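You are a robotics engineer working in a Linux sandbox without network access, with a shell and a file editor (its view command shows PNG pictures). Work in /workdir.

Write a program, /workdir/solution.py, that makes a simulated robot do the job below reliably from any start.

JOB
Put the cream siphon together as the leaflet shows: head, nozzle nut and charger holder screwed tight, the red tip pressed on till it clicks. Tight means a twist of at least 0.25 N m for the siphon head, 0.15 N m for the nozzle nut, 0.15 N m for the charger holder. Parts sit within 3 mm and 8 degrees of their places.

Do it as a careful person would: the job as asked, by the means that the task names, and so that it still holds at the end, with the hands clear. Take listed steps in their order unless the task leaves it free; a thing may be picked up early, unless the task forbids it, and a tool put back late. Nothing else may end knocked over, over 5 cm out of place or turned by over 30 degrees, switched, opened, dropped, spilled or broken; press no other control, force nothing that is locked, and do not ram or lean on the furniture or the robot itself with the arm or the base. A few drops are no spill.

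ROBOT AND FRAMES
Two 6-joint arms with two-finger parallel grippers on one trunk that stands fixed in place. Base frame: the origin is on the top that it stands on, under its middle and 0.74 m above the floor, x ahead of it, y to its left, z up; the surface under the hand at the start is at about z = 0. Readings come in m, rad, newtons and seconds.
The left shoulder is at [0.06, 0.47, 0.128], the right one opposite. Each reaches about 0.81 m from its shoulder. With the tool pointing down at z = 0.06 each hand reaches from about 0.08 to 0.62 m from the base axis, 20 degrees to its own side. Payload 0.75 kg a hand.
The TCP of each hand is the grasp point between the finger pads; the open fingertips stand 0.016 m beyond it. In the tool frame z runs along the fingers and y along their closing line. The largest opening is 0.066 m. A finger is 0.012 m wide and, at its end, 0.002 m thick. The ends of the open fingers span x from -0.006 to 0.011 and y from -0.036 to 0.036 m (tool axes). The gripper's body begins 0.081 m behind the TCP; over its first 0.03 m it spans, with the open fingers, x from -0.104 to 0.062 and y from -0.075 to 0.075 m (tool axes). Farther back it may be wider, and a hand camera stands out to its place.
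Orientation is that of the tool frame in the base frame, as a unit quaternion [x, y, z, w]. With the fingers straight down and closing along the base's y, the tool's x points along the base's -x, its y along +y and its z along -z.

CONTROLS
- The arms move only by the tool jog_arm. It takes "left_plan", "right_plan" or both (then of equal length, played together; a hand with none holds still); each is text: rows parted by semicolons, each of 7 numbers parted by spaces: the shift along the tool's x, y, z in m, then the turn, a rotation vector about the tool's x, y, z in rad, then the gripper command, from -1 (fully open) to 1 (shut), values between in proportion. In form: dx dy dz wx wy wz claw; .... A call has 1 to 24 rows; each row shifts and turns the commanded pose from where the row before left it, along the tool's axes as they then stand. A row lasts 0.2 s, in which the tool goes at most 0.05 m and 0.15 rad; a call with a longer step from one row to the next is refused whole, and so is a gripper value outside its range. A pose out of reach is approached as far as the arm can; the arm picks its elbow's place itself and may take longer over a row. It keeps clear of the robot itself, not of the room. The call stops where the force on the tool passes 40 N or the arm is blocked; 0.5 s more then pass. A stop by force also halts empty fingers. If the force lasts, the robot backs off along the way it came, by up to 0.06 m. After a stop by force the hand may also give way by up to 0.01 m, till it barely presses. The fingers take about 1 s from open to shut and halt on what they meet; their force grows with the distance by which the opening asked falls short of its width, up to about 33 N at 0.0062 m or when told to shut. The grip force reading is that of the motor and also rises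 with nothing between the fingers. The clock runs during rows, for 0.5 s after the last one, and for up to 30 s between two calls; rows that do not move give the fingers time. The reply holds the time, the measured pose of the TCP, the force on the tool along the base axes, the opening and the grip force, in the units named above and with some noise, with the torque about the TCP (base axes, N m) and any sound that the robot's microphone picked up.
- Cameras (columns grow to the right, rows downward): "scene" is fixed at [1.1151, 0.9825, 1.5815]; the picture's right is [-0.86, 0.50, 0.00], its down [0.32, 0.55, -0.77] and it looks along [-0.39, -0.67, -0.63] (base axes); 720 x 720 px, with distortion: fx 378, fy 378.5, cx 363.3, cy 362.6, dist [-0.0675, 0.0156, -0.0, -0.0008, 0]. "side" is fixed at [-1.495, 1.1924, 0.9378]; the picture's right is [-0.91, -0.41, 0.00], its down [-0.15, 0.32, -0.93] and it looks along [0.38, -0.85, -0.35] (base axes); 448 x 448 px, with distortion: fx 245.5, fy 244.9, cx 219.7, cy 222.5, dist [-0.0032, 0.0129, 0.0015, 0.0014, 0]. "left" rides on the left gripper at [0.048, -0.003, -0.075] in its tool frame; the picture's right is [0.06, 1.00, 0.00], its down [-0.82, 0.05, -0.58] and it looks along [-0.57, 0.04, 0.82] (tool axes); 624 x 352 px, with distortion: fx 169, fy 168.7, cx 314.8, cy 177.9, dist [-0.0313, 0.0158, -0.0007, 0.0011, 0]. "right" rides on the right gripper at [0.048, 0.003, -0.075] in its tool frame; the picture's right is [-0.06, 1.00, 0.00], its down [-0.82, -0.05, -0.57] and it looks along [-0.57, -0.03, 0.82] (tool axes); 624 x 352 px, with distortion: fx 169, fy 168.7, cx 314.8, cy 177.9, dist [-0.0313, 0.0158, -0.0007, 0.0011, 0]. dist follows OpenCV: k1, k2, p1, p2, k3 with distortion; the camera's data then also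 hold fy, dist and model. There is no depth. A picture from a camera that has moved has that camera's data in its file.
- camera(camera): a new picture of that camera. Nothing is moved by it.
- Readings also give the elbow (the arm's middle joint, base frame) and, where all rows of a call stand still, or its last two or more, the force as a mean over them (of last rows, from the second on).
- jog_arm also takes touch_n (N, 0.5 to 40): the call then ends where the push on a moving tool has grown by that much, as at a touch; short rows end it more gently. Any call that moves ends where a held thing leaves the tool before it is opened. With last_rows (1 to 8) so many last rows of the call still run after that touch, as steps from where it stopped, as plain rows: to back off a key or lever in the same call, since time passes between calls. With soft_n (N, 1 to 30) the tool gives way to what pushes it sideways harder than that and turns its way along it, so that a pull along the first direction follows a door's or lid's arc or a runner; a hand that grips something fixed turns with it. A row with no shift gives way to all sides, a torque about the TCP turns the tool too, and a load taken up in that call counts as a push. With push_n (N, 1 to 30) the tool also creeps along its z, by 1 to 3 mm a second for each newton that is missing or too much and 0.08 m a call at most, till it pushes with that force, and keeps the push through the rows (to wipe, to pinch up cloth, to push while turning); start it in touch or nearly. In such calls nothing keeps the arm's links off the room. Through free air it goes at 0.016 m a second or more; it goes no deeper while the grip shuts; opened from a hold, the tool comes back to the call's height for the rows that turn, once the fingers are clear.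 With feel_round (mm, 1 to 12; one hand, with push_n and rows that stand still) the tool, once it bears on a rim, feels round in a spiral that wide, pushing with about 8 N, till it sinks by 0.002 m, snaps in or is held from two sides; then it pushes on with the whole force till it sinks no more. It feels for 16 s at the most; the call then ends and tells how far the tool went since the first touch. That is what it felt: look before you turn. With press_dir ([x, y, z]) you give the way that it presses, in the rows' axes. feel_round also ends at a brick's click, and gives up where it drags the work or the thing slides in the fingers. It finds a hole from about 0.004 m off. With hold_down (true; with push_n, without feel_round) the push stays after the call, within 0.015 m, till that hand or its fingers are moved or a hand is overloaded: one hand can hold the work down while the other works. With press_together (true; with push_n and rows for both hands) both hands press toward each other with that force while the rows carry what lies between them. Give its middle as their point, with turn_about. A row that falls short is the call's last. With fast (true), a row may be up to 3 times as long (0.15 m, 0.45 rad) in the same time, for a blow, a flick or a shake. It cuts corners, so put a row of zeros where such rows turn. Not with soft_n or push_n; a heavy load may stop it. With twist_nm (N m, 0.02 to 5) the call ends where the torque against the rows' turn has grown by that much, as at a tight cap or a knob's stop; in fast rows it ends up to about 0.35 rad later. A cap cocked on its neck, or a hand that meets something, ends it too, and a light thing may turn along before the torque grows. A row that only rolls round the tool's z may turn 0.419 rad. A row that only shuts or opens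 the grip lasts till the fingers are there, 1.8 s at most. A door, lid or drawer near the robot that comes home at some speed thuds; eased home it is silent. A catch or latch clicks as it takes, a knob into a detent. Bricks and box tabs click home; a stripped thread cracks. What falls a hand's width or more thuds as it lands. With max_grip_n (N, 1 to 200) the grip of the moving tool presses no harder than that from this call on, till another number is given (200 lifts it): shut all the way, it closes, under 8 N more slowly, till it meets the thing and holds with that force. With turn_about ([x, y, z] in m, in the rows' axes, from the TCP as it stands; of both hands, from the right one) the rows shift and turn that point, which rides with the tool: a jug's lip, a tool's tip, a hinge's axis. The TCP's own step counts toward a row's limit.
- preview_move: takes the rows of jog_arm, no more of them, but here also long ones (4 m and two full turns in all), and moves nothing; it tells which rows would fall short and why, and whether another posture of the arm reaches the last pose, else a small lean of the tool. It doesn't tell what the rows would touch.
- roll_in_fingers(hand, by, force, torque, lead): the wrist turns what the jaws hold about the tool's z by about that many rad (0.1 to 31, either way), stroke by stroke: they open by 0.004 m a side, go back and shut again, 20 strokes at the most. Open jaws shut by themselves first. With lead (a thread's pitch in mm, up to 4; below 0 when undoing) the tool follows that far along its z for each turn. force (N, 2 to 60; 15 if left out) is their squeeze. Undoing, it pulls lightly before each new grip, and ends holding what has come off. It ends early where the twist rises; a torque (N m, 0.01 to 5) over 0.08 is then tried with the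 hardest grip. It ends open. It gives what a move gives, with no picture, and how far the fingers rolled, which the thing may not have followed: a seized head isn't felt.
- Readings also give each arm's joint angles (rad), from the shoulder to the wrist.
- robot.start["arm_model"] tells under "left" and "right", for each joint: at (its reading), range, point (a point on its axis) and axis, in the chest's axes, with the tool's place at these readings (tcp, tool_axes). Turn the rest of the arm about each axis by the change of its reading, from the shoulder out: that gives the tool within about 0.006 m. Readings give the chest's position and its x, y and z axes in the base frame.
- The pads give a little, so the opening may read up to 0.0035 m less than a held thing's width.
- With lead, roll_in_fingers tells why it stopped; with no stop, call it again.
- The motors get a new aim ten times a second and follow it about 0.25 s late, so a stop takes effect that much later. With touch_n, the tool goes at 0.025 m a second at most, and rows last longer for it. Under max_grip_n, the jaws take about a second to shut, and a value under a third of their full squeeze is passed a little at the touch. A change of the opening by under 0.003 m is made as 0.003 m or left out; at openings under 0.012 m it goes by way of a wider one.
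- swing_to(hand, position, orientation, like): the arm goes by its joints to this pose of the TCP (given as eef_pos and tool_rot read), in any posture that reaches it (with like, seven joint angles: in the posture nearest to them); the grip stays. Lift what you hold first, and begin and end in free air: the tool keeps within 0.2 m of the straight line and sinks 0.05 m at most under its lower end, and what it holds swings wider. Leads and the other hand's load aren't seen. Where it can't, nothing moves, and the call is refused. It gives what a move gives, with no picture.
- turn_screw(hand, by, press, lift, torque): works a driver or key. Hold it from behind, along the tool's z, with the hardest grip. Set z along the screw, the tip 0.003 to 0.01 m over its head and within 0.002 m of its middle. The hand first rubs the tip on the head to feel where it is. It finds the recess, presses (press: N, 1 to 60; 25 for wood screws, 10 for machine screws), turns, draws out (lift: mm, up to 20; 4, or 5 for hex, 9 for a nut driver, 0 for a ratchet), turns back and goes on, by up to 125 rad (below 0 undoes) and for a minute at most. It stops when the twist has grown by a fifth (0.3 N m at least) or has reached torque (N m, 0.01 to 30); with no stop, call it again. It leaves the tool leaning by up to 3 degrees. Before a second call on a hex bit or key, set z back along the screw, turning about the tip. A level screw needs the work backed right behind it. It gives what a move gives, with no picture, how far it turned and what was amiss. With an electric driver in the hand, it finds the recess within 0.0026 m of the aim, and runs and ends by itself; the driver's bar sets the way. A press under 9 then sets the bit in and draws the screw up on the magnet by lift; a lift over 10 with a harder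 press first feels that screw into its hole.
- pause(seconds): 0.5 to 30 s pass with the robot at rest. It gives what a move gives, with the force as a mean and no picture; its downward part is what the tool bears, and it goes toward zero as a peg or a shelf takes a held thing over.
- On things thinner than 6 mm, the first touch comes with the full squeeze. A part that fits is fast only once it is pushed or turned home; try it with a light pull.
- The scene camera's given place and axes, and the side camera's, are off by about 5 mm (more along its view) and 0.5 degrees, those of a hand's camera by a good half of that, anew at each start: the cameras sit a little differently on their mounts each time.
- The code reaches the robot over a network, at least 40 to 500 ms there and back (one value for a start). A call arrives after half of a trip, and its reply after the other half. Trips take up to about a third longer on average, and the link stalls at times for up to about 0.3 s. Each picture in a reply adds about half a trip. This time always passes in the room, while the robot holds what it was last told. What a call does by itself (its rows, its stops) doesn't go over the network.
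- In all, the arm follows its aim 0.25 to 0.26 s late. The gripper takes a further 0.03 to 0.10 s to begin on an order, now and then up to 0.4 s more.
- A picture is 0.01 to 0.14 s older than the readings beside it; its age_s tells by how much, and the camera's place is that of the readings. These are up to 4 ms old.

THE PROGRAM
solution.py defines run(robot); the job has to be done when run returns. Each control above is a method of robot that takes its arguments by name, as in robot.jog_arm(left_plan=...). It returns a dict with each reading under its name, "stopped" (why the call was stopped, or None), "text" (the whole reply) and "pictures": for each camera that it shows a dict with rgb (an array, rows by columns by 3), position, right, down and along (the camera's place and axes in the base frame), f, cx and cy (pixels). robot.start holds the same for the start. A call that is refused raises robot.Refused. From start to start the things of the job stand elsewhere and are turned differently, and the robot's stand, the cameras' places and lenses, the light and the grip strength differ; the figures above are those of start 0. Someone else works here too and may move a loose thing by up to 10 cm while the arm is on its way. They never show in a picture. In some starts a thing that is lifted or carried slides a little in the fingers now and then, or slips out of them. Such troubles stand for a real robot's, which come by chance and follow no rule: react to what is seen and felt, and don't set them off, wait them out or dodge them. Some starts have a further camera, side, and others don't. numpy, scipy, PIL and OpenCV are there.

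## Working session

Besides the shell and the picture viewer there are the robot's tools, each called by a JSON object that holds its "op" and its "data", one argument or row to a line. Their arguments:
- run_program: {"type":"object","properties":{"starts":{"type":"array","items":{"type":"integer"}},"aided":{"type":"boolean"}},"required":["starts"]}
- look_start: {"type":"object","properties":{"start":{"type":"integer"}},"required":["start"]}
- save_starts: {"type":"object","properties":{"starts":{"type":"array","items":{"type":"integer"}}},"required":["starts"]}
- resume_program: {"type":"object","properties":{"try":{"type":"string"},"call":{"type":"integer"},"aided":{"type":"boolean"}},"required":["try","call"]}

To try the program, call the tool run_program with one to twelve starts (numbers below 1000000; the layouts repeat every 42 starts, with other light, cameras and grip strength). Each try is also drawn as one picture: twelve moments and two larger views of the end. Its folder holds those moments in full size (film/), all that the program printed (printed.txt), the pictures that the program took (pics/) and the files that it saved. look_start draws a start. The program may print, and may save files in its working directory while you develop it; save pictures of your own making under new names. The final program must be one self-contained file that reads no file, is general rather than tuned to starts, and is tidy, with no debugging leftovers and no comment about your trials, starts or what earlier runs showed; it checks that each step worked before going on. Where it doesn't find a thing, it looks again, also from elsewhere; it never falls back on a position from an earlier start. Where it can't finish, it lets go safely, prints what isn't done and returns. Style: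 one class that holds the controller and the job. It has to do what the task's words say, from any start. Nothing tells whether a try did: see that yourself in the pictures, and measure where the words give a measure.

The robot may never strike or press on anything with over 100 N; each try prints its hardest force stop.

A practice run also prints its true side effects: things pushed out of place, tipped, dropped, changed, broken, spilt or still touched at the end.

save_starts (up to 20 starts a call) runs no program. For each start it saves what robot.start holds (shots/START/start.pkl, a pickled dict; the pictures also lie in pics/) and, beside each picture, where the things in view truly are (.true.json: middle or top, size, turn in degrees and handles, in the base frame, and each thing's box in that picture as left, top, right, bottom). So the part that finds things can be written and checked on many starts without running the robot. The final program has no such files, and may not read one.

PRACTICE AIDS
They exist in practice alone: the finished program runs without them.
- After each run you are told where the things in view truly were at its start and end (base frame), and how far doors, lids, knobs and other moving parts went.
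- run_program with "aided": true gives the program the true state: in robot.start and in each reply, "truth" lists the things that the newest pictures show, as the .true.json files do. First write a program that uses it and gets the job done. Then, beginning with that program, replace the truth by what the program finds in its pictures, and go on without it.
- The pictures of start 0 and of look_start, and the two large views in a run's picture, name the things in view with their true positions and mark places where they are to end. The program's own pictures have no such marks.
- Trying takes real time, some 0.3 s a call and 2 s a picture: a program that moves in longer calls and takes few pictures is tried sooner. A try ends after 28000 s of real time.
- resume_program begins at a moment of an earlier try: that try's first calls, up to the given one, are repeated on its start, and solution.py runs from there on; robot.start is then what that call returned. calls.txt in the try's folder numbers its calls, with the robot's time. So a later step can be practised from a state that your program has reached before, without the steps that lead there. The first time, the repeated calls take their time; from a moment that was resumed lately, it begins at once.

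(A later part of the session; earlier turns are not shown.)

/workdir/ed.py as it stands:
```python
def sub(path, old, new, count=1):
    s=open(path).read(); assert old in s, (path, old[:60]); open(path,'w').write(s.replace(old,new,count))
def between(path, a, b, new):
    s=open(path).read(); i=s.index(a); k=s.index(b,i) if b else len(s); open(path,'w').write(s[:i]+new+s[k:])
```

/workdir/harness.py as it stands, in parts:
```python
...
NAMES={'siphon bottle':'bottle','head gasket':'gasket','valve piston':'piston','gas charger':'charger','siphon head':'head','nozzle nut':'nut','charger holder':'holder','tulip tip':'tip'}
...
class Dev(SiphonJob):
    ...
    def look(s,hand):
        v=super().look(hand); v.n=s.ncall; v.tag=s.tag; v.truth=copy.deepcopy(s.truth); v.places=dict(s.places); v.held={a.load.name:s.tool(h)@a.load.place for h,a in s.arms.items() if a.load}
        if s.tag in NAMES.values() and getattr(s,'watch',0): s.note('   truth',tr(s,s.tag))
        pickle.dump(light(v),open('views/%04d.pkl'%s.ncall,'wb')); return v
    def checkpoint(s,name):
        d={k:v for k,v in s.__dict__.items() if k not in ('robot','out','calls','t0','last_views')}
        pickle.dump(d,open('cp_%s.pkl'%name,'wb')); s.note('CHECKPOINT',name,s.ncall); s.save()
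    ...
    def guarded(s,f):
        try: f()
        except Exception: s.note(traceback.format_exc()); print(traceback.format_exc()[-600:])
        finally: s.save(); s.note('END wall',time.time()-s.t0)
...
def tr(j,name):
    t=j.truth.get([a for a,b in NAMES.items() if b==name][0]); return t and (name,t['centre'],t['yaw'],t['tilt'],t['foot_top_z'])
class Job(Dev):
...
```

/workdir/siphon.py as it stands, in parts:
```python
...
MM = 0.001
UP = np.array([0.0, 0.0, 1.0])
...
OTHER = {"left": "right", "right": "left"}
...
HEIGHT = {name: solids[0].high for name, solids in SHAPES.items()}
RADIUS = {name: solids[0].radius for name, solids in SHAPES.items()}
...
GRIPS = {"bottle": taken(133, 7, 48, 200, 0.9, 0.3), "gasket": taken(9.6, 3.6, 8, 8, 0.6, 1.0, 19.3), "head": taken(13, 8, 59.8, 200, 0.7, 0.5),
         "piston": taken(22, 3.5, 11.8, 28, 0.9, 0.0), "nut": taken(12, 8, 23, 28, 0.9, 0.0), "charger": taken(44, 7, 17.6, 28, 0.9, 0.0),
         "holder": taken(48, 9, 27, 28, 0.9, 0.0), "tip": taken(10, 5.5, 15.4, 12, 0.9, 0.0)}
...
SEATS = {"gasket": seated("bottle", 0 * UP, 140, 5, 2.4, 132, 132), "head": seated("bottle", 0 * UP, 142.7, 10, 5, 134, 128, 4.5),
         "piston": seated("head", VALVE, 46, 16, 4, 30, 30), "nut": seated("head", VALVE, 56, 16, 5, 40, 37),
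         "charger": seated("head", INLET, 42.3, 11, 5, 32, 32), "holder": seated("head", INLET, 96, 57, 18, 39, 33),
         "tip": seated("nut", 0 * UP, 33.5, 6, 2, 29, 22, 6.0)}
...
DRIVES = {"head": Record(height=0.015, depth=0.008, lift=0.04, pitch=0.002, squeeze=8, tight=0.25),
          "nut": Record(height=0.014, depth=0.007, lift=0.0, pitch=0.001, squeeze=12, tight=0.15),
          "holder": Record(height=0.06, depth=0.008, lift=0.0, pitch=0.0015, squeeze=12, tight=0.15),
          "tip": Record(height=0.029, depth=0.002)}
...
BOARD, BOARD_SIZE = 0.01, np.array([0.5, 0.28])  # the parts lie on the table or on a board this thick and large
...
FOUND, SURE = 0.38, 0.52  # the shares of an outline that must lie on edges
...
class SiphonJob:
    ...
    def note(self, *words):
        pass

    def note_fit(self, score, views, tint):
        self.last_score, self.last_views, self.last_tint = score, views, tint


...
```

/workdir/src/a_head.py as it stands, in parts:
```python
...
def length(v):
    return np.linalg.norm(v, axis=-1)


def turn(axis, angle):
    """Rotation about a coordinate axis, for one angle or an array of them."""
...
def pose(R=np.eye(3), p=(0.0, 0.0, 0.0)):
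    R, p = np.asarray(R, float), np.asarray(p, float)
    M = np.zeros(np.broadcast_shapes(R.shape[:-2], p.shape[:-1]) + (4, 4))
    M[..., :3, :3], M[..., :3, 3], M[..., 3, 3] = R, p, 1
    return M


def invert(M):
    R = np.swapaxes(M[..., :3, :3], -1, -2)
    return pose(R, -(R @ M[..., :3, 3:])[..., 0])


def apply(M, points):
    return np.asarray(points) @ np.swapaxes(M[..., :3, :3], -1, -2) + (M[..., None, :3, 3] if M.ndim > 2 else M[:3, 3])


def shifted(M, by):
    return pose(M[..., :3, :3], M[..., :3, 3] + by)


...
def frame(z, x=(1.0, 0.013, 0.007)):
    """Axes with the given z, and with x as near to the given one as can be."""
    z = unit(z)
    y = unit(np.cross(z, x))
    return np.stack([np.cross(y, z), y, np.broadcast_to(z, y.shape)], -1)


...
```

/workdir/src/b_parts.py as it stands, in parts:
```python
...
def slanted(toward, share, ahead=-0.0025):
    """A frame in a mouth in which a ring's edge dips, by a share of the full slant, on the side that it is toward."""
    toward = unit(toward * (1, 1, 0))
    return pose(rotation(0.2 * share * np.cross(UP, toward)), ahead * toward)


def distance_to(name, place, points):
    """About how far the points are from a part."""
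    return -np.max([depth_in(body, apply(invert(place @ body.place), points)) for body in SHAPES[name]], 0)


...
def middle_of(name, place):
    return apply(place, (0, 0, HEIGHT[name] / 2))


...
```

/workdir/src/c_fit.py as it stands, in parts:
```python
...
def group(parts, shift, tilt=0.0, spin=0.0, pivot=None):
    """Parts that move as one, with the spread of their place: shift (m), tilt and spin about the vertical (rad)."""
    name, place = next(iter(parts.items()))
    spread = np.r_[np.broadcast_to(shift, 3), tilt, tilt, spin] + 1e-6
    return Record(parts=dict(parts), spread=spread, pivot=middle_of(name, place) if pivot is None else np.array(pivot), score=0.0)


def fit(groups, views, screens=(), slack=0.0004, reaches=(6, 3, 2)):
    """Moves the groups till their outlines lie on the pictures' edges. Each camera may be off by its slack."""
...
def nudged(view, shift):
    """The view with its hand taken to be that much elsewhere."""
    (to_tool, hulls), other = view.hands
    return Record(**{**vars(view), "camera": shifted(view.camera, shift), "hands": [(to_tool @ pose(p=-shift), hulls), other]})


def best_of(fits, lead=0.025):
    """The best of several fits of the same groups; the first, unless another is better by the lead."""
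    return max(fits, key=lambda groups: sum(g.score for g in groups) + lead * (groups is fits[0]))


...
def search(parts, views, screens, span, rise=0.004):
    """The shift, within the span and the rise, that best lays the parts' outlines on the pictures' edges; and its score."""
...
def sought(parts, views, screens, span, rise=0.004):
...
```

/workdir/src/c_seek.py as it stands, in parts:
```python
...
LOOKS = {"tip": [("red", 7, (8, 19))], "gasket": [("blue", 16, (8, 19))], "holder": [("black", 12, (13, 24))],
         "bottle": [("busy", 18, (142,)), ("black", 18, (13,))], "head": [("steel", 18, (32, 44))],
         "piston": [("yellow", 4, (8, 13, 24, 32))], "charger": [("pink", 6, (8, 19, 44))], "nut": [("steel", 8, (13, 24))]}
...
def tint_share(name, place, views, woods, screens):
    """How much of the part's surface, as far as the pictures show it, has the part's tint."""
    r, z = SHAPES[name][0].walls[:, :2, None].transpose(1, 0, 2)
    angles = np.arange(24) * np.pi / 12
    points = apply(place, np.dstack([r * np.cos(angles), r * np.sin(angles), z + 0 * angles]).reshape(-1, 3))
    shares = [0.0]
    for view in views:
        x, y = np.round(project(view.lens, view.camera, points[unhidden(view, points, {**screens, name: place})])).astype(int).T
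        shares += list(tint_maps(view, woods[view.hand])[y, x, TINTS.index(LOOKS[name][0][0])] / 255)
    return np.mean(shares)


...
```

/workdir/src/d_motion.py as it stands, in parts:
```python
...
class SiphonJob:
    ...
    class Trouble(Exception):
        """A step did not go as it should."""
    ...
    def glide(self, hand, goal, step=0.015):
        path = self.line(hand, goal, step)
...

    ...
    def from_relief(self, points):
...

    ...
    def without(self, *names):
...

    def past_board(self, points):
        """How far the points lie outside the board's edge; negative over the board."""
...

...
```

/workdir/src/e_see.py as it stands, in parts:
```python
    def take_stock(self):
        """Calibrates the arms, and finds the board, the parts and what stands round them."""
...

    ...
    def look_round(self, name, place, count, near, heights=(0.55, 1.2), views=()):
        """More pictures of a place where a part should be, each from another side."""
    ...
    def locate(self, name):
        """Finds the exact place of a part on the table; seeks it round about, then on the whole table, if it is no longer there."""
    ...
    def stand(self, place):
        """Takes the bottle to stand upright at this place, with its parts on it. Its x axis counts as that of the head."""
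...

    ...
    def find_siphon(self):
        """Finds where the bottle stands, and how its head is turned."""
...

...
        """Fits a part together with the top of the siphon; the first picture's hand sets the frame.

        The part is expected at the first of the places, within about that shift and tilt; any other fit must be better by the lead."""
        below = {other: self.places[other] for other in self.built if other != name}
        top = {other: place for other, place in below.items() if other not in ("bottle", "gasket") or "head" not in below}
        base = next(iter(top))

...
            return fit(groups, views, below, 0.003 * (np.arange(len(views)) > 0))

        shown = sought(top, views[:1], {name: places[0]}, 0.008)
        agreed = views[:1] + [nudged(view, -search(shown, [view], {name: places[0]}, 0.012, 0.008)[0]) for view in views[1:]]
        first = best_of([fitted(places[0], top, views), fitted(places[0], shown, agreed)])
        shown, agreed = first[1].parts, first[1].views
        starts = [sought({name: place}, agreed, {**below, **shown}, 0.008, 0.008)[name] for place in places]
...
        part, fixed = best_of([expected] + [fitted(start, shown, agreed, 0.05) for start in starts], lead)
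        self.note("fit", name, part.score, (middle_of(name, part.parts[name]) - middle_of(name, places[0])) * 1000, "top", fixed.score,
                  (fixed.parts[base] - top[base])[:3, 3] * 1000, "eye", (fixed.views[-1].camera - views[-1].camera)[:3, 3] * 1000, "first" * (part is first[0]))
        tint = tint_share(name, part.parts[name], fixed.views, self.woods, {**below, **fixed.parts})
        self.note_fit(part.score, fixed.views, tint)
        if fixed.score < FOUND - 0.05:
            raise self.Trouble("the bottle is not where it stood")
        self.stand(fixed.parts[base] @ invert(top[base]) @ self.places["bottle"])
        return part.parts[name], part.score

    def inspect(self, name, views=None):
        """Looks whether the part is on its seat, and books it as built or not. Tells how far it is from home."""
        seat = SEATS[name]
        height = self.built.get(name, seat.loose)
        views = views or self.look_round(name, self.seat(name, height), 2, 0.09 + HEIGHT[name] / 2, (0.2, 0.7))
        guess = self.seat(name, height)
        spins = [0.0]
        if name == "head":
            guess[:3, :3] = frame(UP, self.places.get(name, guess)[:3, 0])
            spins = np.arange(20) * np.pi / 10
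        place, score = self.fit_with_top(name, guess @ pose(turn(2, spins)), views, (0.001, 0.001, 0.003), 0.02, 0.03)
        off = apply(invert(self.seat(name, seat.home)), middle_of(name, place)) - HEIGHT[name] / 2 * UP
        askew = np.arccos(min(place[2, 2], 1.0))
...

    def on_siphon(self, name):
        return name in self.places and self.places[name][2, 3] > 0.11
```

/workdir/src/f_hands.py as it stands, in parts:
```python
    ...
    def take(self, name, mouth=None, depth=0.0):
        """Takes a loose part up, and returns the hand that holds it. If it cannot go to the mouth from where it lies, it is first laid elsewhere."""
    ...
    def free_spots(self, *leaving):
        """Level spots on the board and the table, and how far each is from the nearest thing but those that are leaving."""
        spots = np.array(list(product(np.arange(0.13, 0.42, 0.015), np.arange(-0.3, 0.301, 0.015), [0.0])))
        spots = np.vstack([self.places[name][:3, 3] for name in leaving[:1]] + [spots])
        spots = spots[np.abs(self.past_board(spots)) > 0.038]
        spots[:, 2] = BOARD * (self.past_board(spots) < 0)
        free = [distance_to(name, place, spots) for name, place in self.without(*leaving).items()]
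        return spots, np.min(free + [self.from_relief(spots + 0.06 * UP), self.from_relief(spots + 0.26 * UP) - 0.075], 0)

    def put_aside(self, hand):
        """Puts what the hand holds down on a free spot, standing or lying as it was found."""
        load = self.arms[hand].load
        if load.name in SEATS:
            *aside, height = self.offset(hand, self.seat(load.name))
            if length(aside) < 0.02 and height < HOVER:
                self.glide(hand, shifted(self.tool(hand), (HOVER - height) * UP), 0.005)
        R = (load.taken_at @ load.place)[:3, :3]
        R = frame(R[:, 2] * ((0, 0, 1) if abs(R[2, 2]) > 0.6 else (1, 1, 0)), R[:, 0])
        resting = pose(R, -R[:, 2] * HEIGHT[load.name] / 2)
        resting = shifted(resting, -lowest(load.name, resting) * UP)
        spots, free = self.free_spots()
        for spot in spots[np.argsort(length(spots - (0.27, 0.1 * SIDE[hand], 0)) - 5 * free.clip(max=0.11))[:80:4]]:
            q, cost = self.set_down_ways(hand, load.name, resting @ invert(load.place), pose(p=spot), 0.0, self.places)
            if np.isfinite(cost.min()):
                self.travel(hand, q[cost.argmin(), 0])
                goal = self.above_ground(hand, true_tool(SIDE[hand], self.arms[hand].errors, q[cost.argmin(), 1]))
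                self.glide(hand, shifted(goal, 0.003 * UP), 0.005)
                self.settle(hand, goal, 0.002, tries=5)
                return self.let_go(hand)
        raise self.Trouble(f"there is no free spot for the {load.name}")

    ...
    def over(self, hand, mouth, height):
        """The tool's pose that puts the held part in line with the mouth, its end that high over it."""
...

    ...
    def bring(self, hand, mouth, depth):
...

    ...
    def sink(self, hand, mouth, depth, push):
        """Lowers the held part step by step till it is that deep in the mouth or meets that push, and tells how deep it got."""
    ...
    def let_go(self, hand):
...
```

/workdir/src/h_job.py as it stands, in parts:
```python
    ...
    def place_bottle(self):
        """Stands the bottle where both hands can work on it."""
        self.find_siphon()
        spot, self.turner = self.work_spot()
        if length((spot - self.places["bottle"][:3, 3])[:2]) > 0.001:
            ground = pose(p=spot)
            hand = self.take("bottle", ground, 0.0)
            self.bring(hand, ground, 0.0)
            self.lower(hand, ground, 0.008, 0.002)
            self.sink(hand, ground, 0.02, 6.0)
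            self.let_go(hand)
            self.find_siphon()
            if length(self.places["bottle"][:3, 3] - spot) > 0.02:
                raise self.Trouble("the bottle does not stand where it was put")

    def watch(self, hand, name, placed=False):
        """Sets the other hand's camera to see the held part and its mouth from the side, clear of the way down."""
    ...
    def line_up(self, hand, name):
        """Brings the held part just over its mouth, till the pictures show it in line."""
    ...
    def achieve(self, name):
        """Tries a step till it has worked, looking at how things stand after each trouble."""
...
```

```bash
cd /workdir; python - <<'EOF'
from ed import *
between('src/f_hands.py','        spots = spots[np.abs(self.past_board(spots)) > 0.038]','    def put_aside','''        spots[:, 2] = BOARD * (self.past_board(spots) < 0)
        free = {name: distance_to(name, place, spots) for name, place in self.without(*leaving).items()}
        level = np.min([np.abs(self.past_board(spots))] + [free.pop(name) for name in list(free) if name not in GRIPS], 0) > 0.04
        free = np.min([*free.values(), self.from_relief(spots + 0.06 * UP), self.from_relief(spots + 0.26 * UP) - 0.075], 0)
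        return spots[level], free[level]

''')
between('src/e_see.py','    def fit_with_top','    def on_siphon','''    def fit_with_top(self, name, places, views, shift, tilt, lead, **pivot):
        """Fits a part together with the top of the siphon; the first picture's hand sets the frame.

        The part is expected at the first of the places, within about that shift and tilt; any other fit must be better by the lead.
        Returns its place, the share of its outline that lies on edges, and whether it has its own colour there."""
        below = {other: self.places[other] for other in self.built if other != name}
        top = {other: place for other, place in below.items() if other not in ("bottle", "gasket") or "head" not in below}
        base = next(iter(top))

        def fitted(place, top, views, tilt=tilt):
            groups = [group({name: place}, shift, tilt, 0.06 * (name == "head"), **pivot), group(top, 0.002, 0.0, 0.02 * ("head" in top))]
            part, fixed = fit(groups, views, below, 0.003 * (np.arange(len(views)) > 0))
            part.tint = tint_share(name, part.parts[name], part.views, self.woods, {**below, **fixed.parts})
            return groups

        shown = sought(top, views[:1], {name: places[0]}, 0.008)
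        agreed = views[:1] + [nudged(view, -search(shown, [view], {name: places[0]}, 0.012, 0.008)[0]) for view in views[1:]]
        first = best_of([fitted(places[0], top, views), fitted(places[0], shown, agreed)])
        shown, agreed = first[1].parts, first[1].views
        starts = [sought({name: place}, agreed, {**below, **shown}, 0.008, 0.008)[name] for place in places]
        expected = best_of([first, fitted(starts[0], shown, agreed)])
        part, fixed = best_of([expected] + [fitted(start, shown, agreed, 0.05) for start in [*starts, *places]], lead)
        self.note("fit", name, part.score, (middle_of(name, part.parts[name]) - middle_of(name, places[0])) * 1000, "top", fixed.score, (fixed.parts[base] - top[base])[:3, 3] * 1000, "eye", (fixed.views[-1].camera - views[-1].camera)[:3, 3] * 1000, "tint", part.tint, "other" * (part is not expected[0]))
        self.note_fit(part.score, fixed.views, part.tint)
        if fixed.score < FOUND - 0.05:
            raise self.Trouble("the bottle is not where it stood")
        self.stand(fixed.parts[base] @ invert(top[base]) @ self.places["bottle"])
        return part.parts[name], part.score, part.tint > 0.3

    def inspect(self, name, views=None):
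        """Looks whether the part is on its seat, and books it as built or not. Tells how far it is from home."""
        seat = SEATS[name]
        guess = self.seat(name, self.built.get(name, seat.loose))
        views = views or self.look_round(name, guess, 2, 0.09 + HEIGHT[name] / 2, (0.2, 0.7))
        guesses = [guess, shifted(guess, 0.004 * UP), self.seat(name, seat.mouth - 0.001)]
        if name == "head":
            guesses = pose(frame(UP, self.places.get(name, guess)[:3, 0]) @ turn(2, np.arange(20) * np.pi / 10), guess[:3, 3])
        if name == "gasket":
            guesses += [guesses[1] @ slanted(toward, share, 0.0) for toward in turn(2, np.arange(8) * np.pi / 4)[:, 0] for share in (0.7, 1.8)]
        place, score, tinted = self.fit_with_top(name, guesses, views, (0.001, 0.001, 0.003), 0.02, 0.03)
        off = apply(invert(self.seat(name, seat.home)), middle_of(name, place)) - HEIGHT[name] / 2 * UP
        askew = np.arccos(min(place[2, 2], 1.0))
        self.note("inspect", name, score, off * 1000, askew)
        sits = length(off[:2]) < 0.0028 and askew < min(0.16, 0.0024 / RADIUS[name])
        sits &= -0.0035 < off[2] < seat.loose - seat.home + (0.0075 if name in DRIVES else 0.0022)
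        if tinted and score > SURE - 0.06 and (sits or name in self.driven):
            self.built[name] = float(np.clip(seat.home + off[2], seat.home, seat.loose + 0.003 * (name == "tip")))
            self.stand(pose(frame(UP, (place if name == "head" else self.places["bottle"])[:3, 0]), self.places["bottle"][:3, 3]))
            return off[2] if sits else np.inf
        self.built.pop(name, None)
        if tinted and score > SURE - 0.03 and off[2] > -0.0035:
            self.places[name] = place
        elif self.on_siphon(name):
            del self.places[name]
        return np.inf

''')
sub('src/c_fit.py','score=0.0)','score=0.0, tint=0.0)')
sub('src/c_fit.py','sum(g.score for g in groups)','sum(g.score + 0.3 * g.tint for g in groups)')
sub('src/c_seek.py','''has the part's tint."""
''','''has the part's tint. Steel may mirror any."""
    tint = LOOKS[name][0][0]
    if tint == "steel":
        return 1.0
''')
sub('src/c_seek.py','TINTS.index(LOOKS[name][0][0])','TINTS.index(tint)')
EOF
./build.sh; python t42.py gasket 024 | sed 's/ok //g; s/024_//g'; python t42.py piston,head,nut,charger,tip,holder 024 | sed -E 's/024_[0-9]+ [0-9]+: ok //g; s/ tilt 0//g; s/tint //g; s/sc //g; s/ 1.00//g';  python sights.py piston,gasket,tip 022 024
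```

```text
gasket
1 129: -0.9 sc 0.75 tint 0.74 z 143 tilt 0 | 10 123: -0.4 sc 0.66 tint 0.68 z 143 tilt 0 | 11 137: inf sc 0.66 tint 0.81 z 150 tilt 1 | 11 151: inf sc 0.73 tint 0.84 z 150 tilt 1 | 11 235: inf sc 0.65 tint 0.87 z 155 tilt 20 | 11 384: inf sc 0.68 tint 0.87 z 155 tilt 20 | 11 534: inf sc 0.68 tint 0.91 z 155 tilt 20 | 11 729: inf sc 0.68 tint 0.89 z 155 tilt 20 | 11 877: inf sc 0.66 tint 0.90 z 155 tilt 20 | 12 127: -0.1 sc 0.70 tint 0.44 z 143 tilt 0 | 13 197: -0.1 sc 0.67 tint 0.68 z 143 tilt 0 | 14 123: inf sc 0.61 tint 0.86 z 150 tilt 2 | 14 135: inf sc 0.69 tint 0.69 z 150 tilt 2 | 14 180: -0.1 sc 0.70 tint 0.67 z 143 tilt 0 | 15 135: -0.4 sc 0.80 tint 0.56 z 143 tilt 0 | 5 140: inf sc 0.73 tint 0.63 z 151 tilt 5 | 6 145: -0.6 sc 0.73 tint 0.65 z 143 tilt 0 | 7 132: -0.6 sc 0.75 tint 0.45 z 143 tilt 0 | 8 149: inf sc 0.70 tint 0.69 z 148 tilt 1 | 9 119: 0.1 sc 0.78 tint 0.71 z 143 tilt 0 | NEG 1 79: inf sc 0.60 tint 0.02 z 24 tilt 17 | NEG 10 78: inf sc 0.54 tint 0.00 z 11 tilt 0 | NEG 11 79: inf sc 0.35 tint 0.00 z 11 tilt 0 | NEG 12 77: inf sc 0.48 tint 0.00 z 11 tilt 0 | NEG 13 146: inf sc 0.44 tint 0.03 z 11 tilt 0 | NEG 14 79: inf sc 0.57 tint 0.00 z 11 tilt 0 | NEG 15 77: inf sc 0.52 tint 0.00 z 11 tilt 0 | NEG 5 79: inf sc 0.55 tint 0.03 z 11 tilt 0 | NEG 6 80: inf sc 0.47 tint 0.01 z 17 tilt 18 | NEG 7 78: inf sc 0.47 tint 0.00 z 11 tilt 0 | NEG 8 83: inf sc 0.46 tint 0.00 z 11 tilt 0 | NEG 9 79: inf sc 0.54 tint 0.00 z 14 tilt 17
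piston
-0.3 0.71 0.83 z 184 | -0.3 0.61 0.66 z 184 | -0.1 0.72 0.90 z 184 | -0.0 0.65 0.56 z 184 | -1.0 0.56 0.79 z 184 | -0.4 0.70 0.60 z 184 | -0.2 0.67 0.53 z 184 | -0.3 0.68 0.69 z 184 | inf 0.67 0.00 z 4 tilt 81 | inf 0.62 0.00 z 4 tilt 81 | -0.2 0.68 0.68 z 184 | inf 0.53 0.00 z 15 tilt 81 | NEG inf 0.41 0.00 z 36 | NEG inf 0.56 0.00 z 26 | NEG inf 0.47 0.34 z 26 | NEG inf 0.47 0.00 z 26 | NEG inf 0.42 0.00 z 26 | NEG inf 0.42 0.00 z 26 | NEG inf 0.51 0.00 z 26 | NEG inf 0.37 0.01 z 26 | NEG inf 0.48 0.02 z 16 | NEG inf 0.50 0.01 z 16 | NEG inf 0.39 0.27 z 26
head
5.1 0.65 z 180 | -0.7 0.54 z 174 | 6.1 0.55 z 180 | 0.8 0.55 z 174 | 4.9 0.53 z 180 | 0.1 0.54 z 174 | 4.5 0.53 z 180 | 0.0 0.50 z 174 | 4.1 0.53 z 180 | 0.5 0.47 z 174 | 5.0 0.60 z 180 | -2.4 0.57 z 174 | 6.1 0.57 z 180 | -1.4 0.60 z 174 | 5.9 0.58 z 180 | 0.1 0.48 z 174 | 6.0 0.65 z 180 | -0.4 0.52 z 174 | 5.0 0.55 z 180 | 0.0 0.53 z 174 | 5.2 0.66 z 180 | -0.9 0.58 z 174 | NEG inf 0.30 z 56 | NEG inf 0.28 z 46 | NEG inf 0.34 z 53 tilt 15 | NEG inf 0.28 z 53 tilt 16 | NEG inf 0.24 z 46 | NEG inf 0.35 z 46 | NEG inf 0.35 z 46 | NEG inf 0.29 z 54 tilt 20 | NEG inf 0.30 z 46 | NEG inf 0.32 z 46 | NEG inf 0.36 z 46
nut
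4.2 0.61 z 202 | 1.0 0.72 z 199 | 3.6 0.52 z 202 | 1.1 0.59 z 199 | 3.6 0.62 z 202 | 0.8 0.66 z 199 | inf 0.26 z 27 tilt 90 | inf 0.30 z 27 tilt 90 | inf 0.32 z 27 tilt 90 | inf 0.28 z 27 tilt 90 | inf 0.33 z 27 tilt 90 | inf 0.32 z 27 tilt 90 | 4.1 0.54 z 202 | 0.4 0.60 z 199 | 3.9 0.67 z 202 | 1.2 0.70 z 199 | 3.6 0.65 z 202 | 1.2 0.69 z 199 | 4.2 0.60 z 202 | 1.2 0.61 z 199 | 3.5 0.61 z 202 | 0.9 0.71 z 199 | 3.7 0.65 z 202 | 1.2 0.70 z 199 | NEG inf 0.33 z 35 tilt 90 | NEG inf 0.28 z 27 tilt 90 | NEG inf 0.35 z 27 tilt 90 | NEG inf 0.35 z 27 tilt 90 | NEG inf 0.28 z 27 tilt 90 | NEG inf 0.36 z 27 tilt 90 | NEG inf 0.34 z 27 tilt 90 | NEG inf 0.34 z 27 tilt 90 | NEG inf 0.56 z 27 tilt 90 | NEG inf 0.40 z 17 tilt 89
charger
0.4 0.73 0.86 z 224 | -2.8 0.62 0.73 z 224 | 0.3 0.65 0.82 z 224 | 0.3 0.74 0.72 z 224 | 0.3 0.83 0.64 z 224 | 0.8 0.74 0.78 z 224 | 0.2 0.72 0.63 z 224 | 0.1 0.70 0.74 z 224 | -0.2 0.64 0.90 z 224 | NEG inf 0.43 0.00 z 74 | NEG inf 0.37 0.00 z 64 | NEG inf 0.33 0.01 z 64 | NEG inf 0.36 0.00 z 64 | NEG inf 0.42 0.01 z 64 | NEG inf 0.35 0.01 z 64 | NEG inf 0.46 0.00 z 64 | NEG inf 0.42 0.00 z 64 | NEG inf 0.32 0.03 z 64
tip
6.0 0.65 0.76 z 231 tilt 3 | 0.8 0.76 0.75 z 225 tilt 1 | 7.2 0.70 0.84 z 231 tilt 2 | 1.1 0.77 0.65 z 225 tilt 1 | 6.5 0.64 0.85 z 231 tilt 3 | 1.6 0.76 0.66 z 225 tilt 1 | 5.5 0.56 0.80 z 231 tilt 3 | 5.7 0.68 0.77 z 230 tilt 5 | 4.6 0.66 0.71 z 230 tilt 1 | 4.1 0.61 0.86 z 229 tilt 2 | 3.5 0.69 0.86 z 229 tilt 4 | 1.0 0.66 0.68 z 225 | 6.4 0.75 0.48 z 231 tilt 1 | 1.0 0.75 0.73 z 225 | 6.5 0.71 0.82 z 231 | 1.2 0.74 0.71 z 225 | 6.1 0.68 0.59 z 231 tilt 1 | 0.8 0.76 0.83 z 225 tilt 1 | 6.8 0.77 0.80 z 231 tilt 1 | 0.1 0.72 0.82 z 225 tilt 1 | NEG inf 0.42 0.13 z 31 tilt 87 | NEG inf 0.42 0.02 z 22 tilt 86 | NEG inf 0.57 0.17 z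 22 tilt 86 | NEG inf 0.60 0.00 z 21 tilt 110 | NEG inf 0.46 0.00 z 21 tilt 86 | NEG inf 0.44 0.00 z 22 tilt 86 | NEG inf 0.36 0.00 z 22 tilt 86 | NEG inf 0.49 0.02 z 22 tilt 86
holder
5.3 0.68 0.89 z 240 | 0.1 0.78 0.86 z 234 | inf 0.44 0.23 z 31 tilt 89 | 5.7 0.68 0.84 z 240 | 0.1 0.60 0.82 z 234 | 6.3 0.73 0.80 z 240 | 0.7 0.64 0.87 z 234 | 5.8 0.71 0.91 z 240 | 0.8 0.77 0.81 z 234 | 5.6 0.78 0.85 z 240 | -0.0 0.72 0.86 z 234 | inf 0.39 0.42 z 19 tilt 90 | inf 0.41 0.28 z 19 tilt 90 | inf 0.40 0.21 z 19 tilt 90 | inf 0.50 0.17 z 19 tilt 90 | inf 0.34 0.80 z 19 tilt 90 | inf 0.43 0.51 z 19 tilt 90 | inf 0.51 0.25 z 31 tilt 89 | inf 0.44 0.26 z 31 tilt 89 | 6.1 0.74 0.81 z 240 | 0.3 0.68 0.84 z 234 | 5.9 0.66 0.91 z 240 | 0.6 0.70 0.88 z 234 | 5.5 0.68 0.94 z 240 | 0.2 0.71 0.89 z 234 | NEG inf 0.36 0.38 z 41 tilt 89 | NEG inf 0.29 0.35 z 29 tilt 90 | NEG inf 0.47 0.37 z 29 tilt 90 | NEG inf 0.35 0.20 z 30 tilt 89 | NEG inf 0.47 0.23 z 29 tilt 90 | NEG inf 0.41 0.40 z 19 tilt 90 | NEG inf 0.33 0.28 z 31 tilt 89 | NEG inf 0.57 0.39 z 29 tilt 90 | NEG inf 0.37 0.68 z 19 tilt 90multiprocessing.pool.RemoteTraceback: 
"""
Traceback (most recent call last):
  File "/workdir/sights.py", line 39, in one
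    res=replay(s)
  File "/workdir/sights.py", line 27, in replay
    try: j.sight(s.hand)
         ~~~~~~~^^^^^^^^
  File "/workdir/siphon.py", line 1655, in sight
    place, score = self.fit_with_top(load.name, starts, views, 0.0007, 0.007, 0.1, pivot=apply(tool, PAD))
    ^^^^^^^^^^^^
ValueError: too many values to unpack (expected 2)
"""

The above exception was the direct cause of the following exception:

Traceback (most recent call last):
  File "/workdir/sights.py", line 46, in <module>
    for r in Pool(2).map(one,sequences(sys.argv[2:],[part])):
             ~~~~~~~~~~~^^^^^^^^^^^^^^^^^^^^^^^^^^^^^^^^^^^^
ValueError: too many values to unpack (expected 2)
```

```bash
cd /workdir; python - <<'EOF'
from ed import *
sub('src/f_hands.py','place, score = self.fit_with_top(load.name','place, score, _ = self.fit_with_top(load.name')
sub('src/e_see.py','if tinted and score > SURE - 0.06 and','if tinted and score > FOUND + 0.04 and')
sub('src/h_job.py','''                    self.find_siphon()
                    self.inspect(name)
''','''                    self.find_siphon()
                    if name not in self.places or self.on_siphon(name):
                        self.inspect(name)
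''')
EOF
./build.sh; python sights.py piston,gasket,tip 022 024; cat > solution.py <<'EOF'
import sys; sys.path.insert(0,'/workdir')
from harness import *
def run(robot):
    j=Job(robot); j.tag='survey'
    def job():
        j.take_stock(); j.achieve('bottle'); name='gasket'; seat=SEATS[name]; j.tag=name; j.checkpoint('before_gasket')
        j.locate(name); hand=j.take(name,j.seat(name),seat.depth); j.bring(hand,j.seat(name),seat.depth); j.watch(hand,name)
        for k,off in enumerate([(0,0),(1.3,0),(-1.3,0),(0,1.3),(0,-1.3)]):
            if k: j.glide(hand,j.over(hand,j.seat(name),0.009),0.004)
            mouth=j.line_up(hand,name); d=np.r_[off,0]*MM; B=j.places['bottle']; j.stand(shifted(B,d))
            j.sink(hand,shifted(mouth,d),0.0015,seat.push); j.level(hand,name); depth=j.sink(hand,j.seat(name),seat.depth,seat.push)
            j.look(OTHER[hand]); j.note('RES',off,depth*1000,tr(j,name)[1:],tr(j,'bottle')[1:]); j.stand(B)
        j.let_go(hand); j.inspect(name,[j.look(hand),j.look(OTHER[hand])])
    j.guarded(job)
EOF
```

```text
piston n 83 lateral rms 0.72 med 0.21 >0.7: 8  z rms 0.36 tilt rms 2.1
gasket n 72 lateral rms 0.50 med 0.17 >0.7: 9  z rms 0.31 tilt rms 0.7
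tip n 29 lateral rms 0.36 med 0.18 >0.7: 2  z rms 0.27 tilt rms 1.4
```

{"op": "run_program", "data": {
  "starts": [5,8,11,14],
  "aided": true
}}

```text
start 5: the program ran to its end; ended at 192 s after 98 calls; force stops 0; side effects: none; picture: runs/026_start5/film.png
truly, at the start (base frame, m): siphon bottle middle [0.322, -0.179, 0.08], turned 72.0 degrees; head gasket middle [0.337, 0.184, 0.016], turned -83.0 degrees; valve piston middle [0.282, 0.288, 0.023], turned -54.0 degrees; gas charger middle [0.356, -0.039, 0.042], turned 110.0 degrees; siphon head middle [0.179, 0.053, 0.033], turned -70.0 degrees; nozzle nut middle [0.29, -0.096, 0.022], turned -86.0 degrees; charger holder middle [0.487, -0.003, 0.013], turned 5.0 degrees; tulip tip middle [0.157, -0.12, 0.009], turned -36.0 degrees; siphon parts board middle [0.317, 0.062, 0.014], turned -83.0 degrees; siphon leaflet middle [0.587, 0.092, 0.133], turned -85.0 degrees
truly, at the end (base frame, m): siphon bottle middle [0.269, 0.105, 0.08], turned -148.0 degrees; head gasket middle [0.296, 0.187, 0.016], turned -83.0 degrees; gas charger middle [0.356, -0.038, 0.042], turned 110.0 degrees; siphon head middle [0.179, 0.053, 0.033], turned -70.0 degrees; nozzle nut middle [0.29, -0.102, 0.021], turned -89.0 degrees; charger holder middle [0.487, -0.003, 0.013], turned 5.0 degrees; tulip tip middle [0.157, -0.12, 0.009], turned -36.0 degrees; siphon parts board middle [0.317, 0.062, 0.014], turned -83.0 degrees; siphon leaflet middle [0.587, 0.092, 0.133], turned -85.0 degrees; green staff t-shirt middle [0.336, 0.525, 0.04], its own corners (two of the hem, then the upper outer ends) [[0.41, 0.424, 0.002], [0.216, 0.53, 0.002], [0.223, 0.513, 0.019], [0.388, 0.532, 0.001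]], the middle of its top edge [0.258, 0.573, 0.011], 14% lying open; wheel leaflet middle [0.534, 0.328, -0.187], turned -85.0 degrees
ent call last):
  File "/workdir/harness.py", line 60, in guarded
    try: f()
         ~^^
  File "solution.py", line 7, in job
    j.locate(name); hand=j.take(name,j.seat(name),seat.depth); j.bring(hand,j.seat(name),seat.depth); j.watch(hand,name)
                         ~~~~~~^^^^^^^^^^^^^^^^^^^^^^^^^^^^^^
  File "/workdir/siphon.py", line 1608, in take
    self.refit(name, self.look(hand))
    ~~~~~~~~~~^^^^^^^^^^^^^^^^^^^^^^^
  File "/workdir/siphon.py", line 1580, in refit
    raise self.Trouble(f"the {name} is not where it lay")
siphon.SiphonJob.Trouble: the gasket is not where it lay

start 8: the program ran to its end; ended at 168 s after 94 calls; force stops 0; side effects: cream gasket is still touched; picture: runs/026_start8/film.png
truly, at the start (base frame, m): siphon bottle middle [0.414, 0.038, 0.08], turned -13.0 degrees; head gasket middle [0.344, 0.263, 0.016], turned 142.0 degrees; valve piston middle [0.2, 0.025, 0.013], turned 140.0 degrees; gas charger middle [0.418, 0.169, 0.042], turned -98.0 degrees; siphon head middle [0.301, -0.053, 0.033], turned -106.0 degrees; nozzle nut middle [0.318, 0.167, 0.021], turned -24.0 degrees; charger holder middle [0.369, -0.134, 0.023], turned -66.0 degrees; tulip tip middle [0.206, -0.03, 0.013], turned -127.0 degrees; siphon parts board middle [0.347, 0.072, 0.014], turned -83.0 degrees; siphon leaflet middle [0.611, 0.087, 0.133], turned -86.0 degrees
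truly, at the end (base frame, m): siphon bottle middle [0.242, 0.103, 0.08], turned -47.0 degrees; head gasket middle [0.243, 0.104, 0.186], turned 28.0 degrees; valve piston middle [0.2, 0.025, 0.013], turned 140.0 degrees; gas charger middle [0.418, 0.169, 0.042], turned -98.0 degrees; siphon head middle [0.301, -0.053, 0.033], turned -106.0 degrees; nozzle nut middle [0.318, 0.167, 0.021], turned -24.0 degrees; charger holder middle [0.369, -0.134, 0.023], turned -66.0 degrees; tulip tip middle [0.206, -0.03, 0.013], turned -130.0 degrees; siphon parts board middle [0.347, 0.072, 0.014], turned -83.0 degrees; siphon leaflet middle [0.611, 0.087, 0.133], turned -86.0 degrees
Traceback (most recent call last):
  File "/workdir/harness.py", line 60, in guarded
    try: f()
         ~^^
  File "solution.py", line 7, in job
    j.locate(name); hand=j.take(name,j.seat(name),seat.depth); j.bring(hand,j.seat(name),seat.depth); j.watch(hand,name)
                                                                                                      ~~~~~~~^^^^^^^^^^^
TypeError: 'int' object is not callable

start 11: the program ran to its end; ended at 213 s after 96 calls; force stops 0; side effects: cream gasket is still touched; picture: runs/026_start11/film.png
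truly, at the start (base frame, m): siphon bottle middle [0.327, -0.126, 0.08], turned 72.0 degrees; head gasket middle [0.177, 0.212, 0.016], turned 10.0 degrees; valve piston middle [0.309, 0.118, 0.023], turned 176.0 degrees; gas charger middle [0.269, -0.208, 0.042], turned 19.0 degrees; siphon head middle [0.306, 0.178, 0.033], turned 170.0 degrees; nozzle nut middle [0.132, 0.136, 0.022], turned 29.0 degrees; charger holder middle [0.33, 0.016, 0.024], turned 118.0 degrees; tulip tip middle [0.205, 0.104, 0.019], turned -19.0 degrees; siphon leaflet middle [0.494, -0.034, 0.133], turned -101.0 degrees; siphon parts board middle [0.242, 0.015, 0.014], turned -101.0 degrees; green staff t-shirt middle [0.371, 0.451, 0.04], its own corners (two of the hem, then the upper outer ends) [[0.415, 0.333, 0.002], [0.256, 0.488, 0.002], [0.259, 0.47, 0.019], [0.423, 0.443, 0.001]], the middle of its top edge [0.309, 0.518, 0.011], 14% lying open; coffee filter bag middle [0.716, 0.007, 0.168], turned 91.0 degrees
truly, at the end (base frame, m): siphon bottle middle [0.207, -0.088, 0.08], turned 87.0 degrees; head gasket middle [0.204, -0.088, 0.183], turned -144.0 degrees; gas charger middle [0.269, -0.207, 0.042], turned 19.0 degrees; siphon head middle [0.306, 0.178, 0.033], turned 170.0 degrees; nozzle nut middle [0.137, 0.133, 0.021], turned -34.0 degrees; charger holder middle [0.33, 0.018, 0.023], turned 105.0 degrees; tulip tip middle [0.207, 0.108, 0.019], turned 58.0 degrees; siphon parts board middle [0.242, 0.015, 0.014], turned -101.0 degrees; siphon leaflet middle [0.494, -0.034, 0.133], turned -101.0 degrees
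Traceback (most recent call last):
  File "/workdir/harness.py", line 60, in guarded
    try: f()
         ~^^
  File "solution.py", line 7, in job
    j.locate(name); hand=j.take(name,j.seat(name),seat.depth); j.bring(hand,j.seat(name),seat.depth); j.watch(hand,name)
                                                                                                      ~~~~~~~^^^^^^^^^^^
TypeError: 'int' object is not callable

start 14: the program ran to its end; ended at 206 s after 96 calls; force stops 0; side effects: cream gasket is still touched; picture: runs/026_start14/film.png
truly, at the start (base frame, m): siphon bottle middle [0.323, -0.229, 0.07], turned 2.0 degrees; head gasket middle [0.174, 0.279, 0.016], turned 105.0 degrees; valve piston middle [0.246, 0.039, 0.023], turned -102.0 degrees; gas charger middle [0.406, 0.006, 0.042], turned 34.0 degrees; siphon head middle [0.291, 0.259, 0.033], turned -22.0 degrees; nozzle nut middle [0.201, 0.099, 0.021], turned 83.0 degrees; charger holder middle [0.452, -0.071, 0.023], turned 162.0 degrees; tulip tip middle [0.158, 0.102, 0.013], turned 152.0 degrees; siphon parts board middle [0.311, 0.052, 0.014], turned -88.0 degrees; siphon leaflet middle [0.586, 0.171, 0.133], turned -88.0 degrees
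truly, at the end (base frame, m): siphon bottle middle [0.221, -0.096, 0.08], turned 27.0 degrees; head gasket middle [0.22, -0.094, 0.182], turned -130.0 degrees; gas charger middle [0.406, 0.006, 0.042], turned 34.0 degrees; siphon head middle [0.291, 0.259, 0.033], turned -22.0 degrees; nozzle nut middle [0.201, 0.099, 0.021], turned 83.0 degrees; charger holder middle [0.452, -0.071, 0.023], turned 162.0 degrees; tulip tip middle [0.158, 0.102, 0.013], turned 152.0 degrees; siphon parts board middle [0.311, 0.052, 0.014], turned -88.0 degrees
Traceback (most recent call last):
  File "/workdir/harness.py", line 60, in guarded
    try: f()
         ~^^
  File "solution.py", line 7, in job
    j.locate(name); hand=j.take(name,j.seat(name),seat.depth); j.bring(hand,j.seat(name),seat.depth); j.watch(hand,name)
                                                                                                      ~~~~~~~^^^^^^^^^^^
TypeError: 'int' object is not callable
```

```bash
cd /workdir; python - <<'EOF'
from ed import *
sub('harness.py',"        if s.tag in NAMES.values() and getattr(s,'watch',0): s.note('   truth',tr(s,s.tag))\n","")
sub('harness.py',"    watch=0\n","")
EOF
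V=1 python sights.py piston 022 024 | cut -d'z' -f1 | awk '{print}' | grep -E ' [2-9]\.[0-9]'; cat > solution.py <<'EOF'
import sys; sys.path.insert(0,'/workdir')
from harness import *
class X(Job):
    def put_on(j,name):
        seat=SEATS[name]
        j.locate(name); hand=j.take(name,j.seat(name),seat.depth); j.bring(hand,j.seat(name),seat.depth); j.watch(hand,name)
        for k,off in enumerate([(0,0),(1.3,0),(-1.3,0),(0,1.3),(0,-1.3)]):
            if k: j.glide(hand,j.over(hand,j.seat(name),0.009),0.004)
            mouth=j.line_up(hand,name); d=np.r_[off,0]*MM; B=j.places['bottle']; j.stand(shifted(B,d))
            j.sink(hand,shifted(mouth,d),0.0015,seat.push); j.level(hand,name); depth=j.sink(hand,j.seat(name),seat.depth,seat.push)
            j.look(OTHER[hand]); j.note('RES',off,depth*1000,tr(j,name)[1:],tr(j,'bottle')[1:]); j.stand(B)
        j.let_go(hand); j.inspect(name,[j.look(hand),j.look(OTHER[hand])]); j.built[name]=seat.home
def run(robot):
    j=X(robot); j.tag='survey'
    j.guarded(lambda:(j.take_stock(),j.achieve('bottle'),j.achieve('gasket')))
EOF
```

```text
024_start15 tilt -0.2 miss [0.4 0.1 0.1 0.2 0.4 0.2 0.1 0.2 0.1 0.3 3.2 3.2 3.5] 
```

{"op": "run_program", "data": {
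  "starts": [8,11],
  "aided": true
}}

```text
start 8: the program ran to its end; ended at 640 s after 371 calls; force stops 2, the hardest at 70 N; side effects: cream gasket is still touched; picture: runs/027_start8/film.png
truly, at the start (base frame, m): siphon bottle middle [0.414, 0.038, 0.08], turned -13.0 degrees; head gasket middle [0.344, 0.263, 0.016], turned 142.0 degrees; valve piston middle [0.2, 0.025, 0.013], turned 140.0 degrees; gas charger middle [0.418, 0.169, 0.042], turned -98.0 degrees; siphon head middle [0.301, -0.053, 0.033], turned -106.0 degrees; nozzle nut middle [0.318, 0.167, 0.021], turned -24.0 degrees; charger holder middle [0.369, -0.134, 0.023], turned -66.0 degrees; tulip tip middle [0.206, -0.03, 0.013], turned -127.0 degrees; siphon parts board middle [0.347, 0.072, 0.014], turned -83.0 degrees; siphon leaflet middle [0.611, 0.087, 0.133], turned -86.0 degrees
truly, at the end (base frame, m): siphon bottle middle [0.075, 0.135, 0.03], turned 131.0 degrees; head gasket middle [0.232, 0.437, 0.266], turned -162.0 degrees; valve piston middle [0.2, 0.025, 0.013], turned 140.0 degrees; gas charger middle [0.418, 0.169, 0.042], turned -98.0 degrees; siphon head middle [0.301, -0.053, 0.033], turned -106.0 degrees; nozzle nut middle [0.318, 0.167, 0.021], turned -24.0 degrees; charger holder middle [0.369, -0.134, 0.023], turned -66.0 degrees; tulip tip middle [0.206, -0.03, 0.013], turned -130.0 degrees; green staff t-shirt middle [0.351, 0.529, 0.04], its own corners (two of the hem, then the upper outer ends) [[0.429, 0.43, 0.002], [0.231, 0.53, 0.002], [0.239, 0.514, 0.019], [0.404, 0.537, 0.001]], the middle of its top edge [0.272, 0.575, 0.011], 14% lying open
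truly, parts that move: label printer cover turns from 0 (shut) to 100 (open) degrees: -0 at the start, -0 to -0 on the way, -0 at the end
gasket: the gasket is not where it lay
gasket: the bottle is not where it stood
gasket: the bottle is nowhere to be seen
ands()
    ~~~~~~~~~~~~~~~~^^
  File "/workdir/harness.py", line 83, in clear_hands
    super().clear_hands()
    ~~~~~~~~~~~~~~~~~~~^^
  File "/workdir/siphon.py", line 2009, in clear_hands
    self.put_aside(hand)
    ~~~~~~~~~~~~~~^^^^^^
  File "/workdir/siphon.py", line 1632, in put_aside
    *aside, height = self.offset(hand, self.seat(load.name))
                                       ~~~~~~~~~^^^^^^^^^^^
  File "/workdir/siphon.py", line 1435, in seat
    return self.places[seat.base] @ pose(p=seat.axis + (height or seat.mouth) * UP)
           ~~~~~~~~~~~^^^^^^^^^^^
KeyError: 'bottle'

start 11: the program ran to its end; ended at 596 s after 329 calls; force stops 0; side effects: none; picture: runs/027_start11/film.png
truly, at the start (base frame, m): siphon bottle middle [0.327, -0.126, 0.08], turned 72.0 degrees; head gasket middle [0.177, 0.212, 0.016], turned 10.0 degrees; valve piston middle [0.309, 0.118, 0.023], turned 176.0 degrees; gas charger middle [0.269, -0.208, 0.042], turned 19.0 degrees; siphon head middle [0.306, 0.178, 0.033], turned 170.0 degrees; nozzle nut middle [0.132, 0.136, 0.022], turned 29.0 degrees; charger holder middle [0.33, 0.016, 0.024], turned 118.0 degrees; tulip tip middle [0.205, 0.104, 0.019], turned -19.0 degrees; siphon leaflet middle [0.494, -0.034, 0.133], turned -101.0 degrees; siphon parts board middle [0.242, 0.015, 0.014], turned -101.0 degrees; green staff t-shirt middle [0.371, 0.451, 0.04], its own corners (two of the hem, then the upper outer ends) [[0.415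, 0.333, 0.002], [0.256, 0.488, 0.002], [0.259, 0.47, 0.019], [0.423, 0.443, 0.001]], the middle of its top edge [0.309, 0.518, 0.011], 14% lying open; coffee filter bag middle [0.716, 0.007, 0.168], turned 91.0 degrees
truly, at the end (base frame, m): siphon bottle middle [0.209, -0.087, 0.08], turned 83.0 degrees; head gasket middle [0.204, -0.087, 0.152], turned 101.0 degrees; gas charger middle [0.269, -0.208, 0.042], turned 19.0 degrees; siphon head middle [0.306, 0.178, 0.033], turned 170.0 degrees; nozzle nut middle [0.137, 0.133, 0.021], turned -34.0 degrees; charger holder middle [0.33, 0.018, 0.023], turned 105.0 degrees; tulip tip middle [0.207, 0.107, 0.019], turned 58.0 degrees; green staff t-shirt middle [0.371, 0.451, 0.04], its own corners (two of the hem, then the upper outer ends) [[0.415, 0.333, 0.002], [0.256, 0.488, 0.002], [0.259, 0.47, 0.019], [0.423, 0.443, 0.001]], the middle of its top edge [0.309, 0.518, 0.011], 14% lying open
truly, parts that move: second seaming roll slides from 0 (shut) to 13 (open) mm: -0 at the start, -0 to -0 on the way, -0 at the end
gasket: the gasket slipped out of the left hand
```

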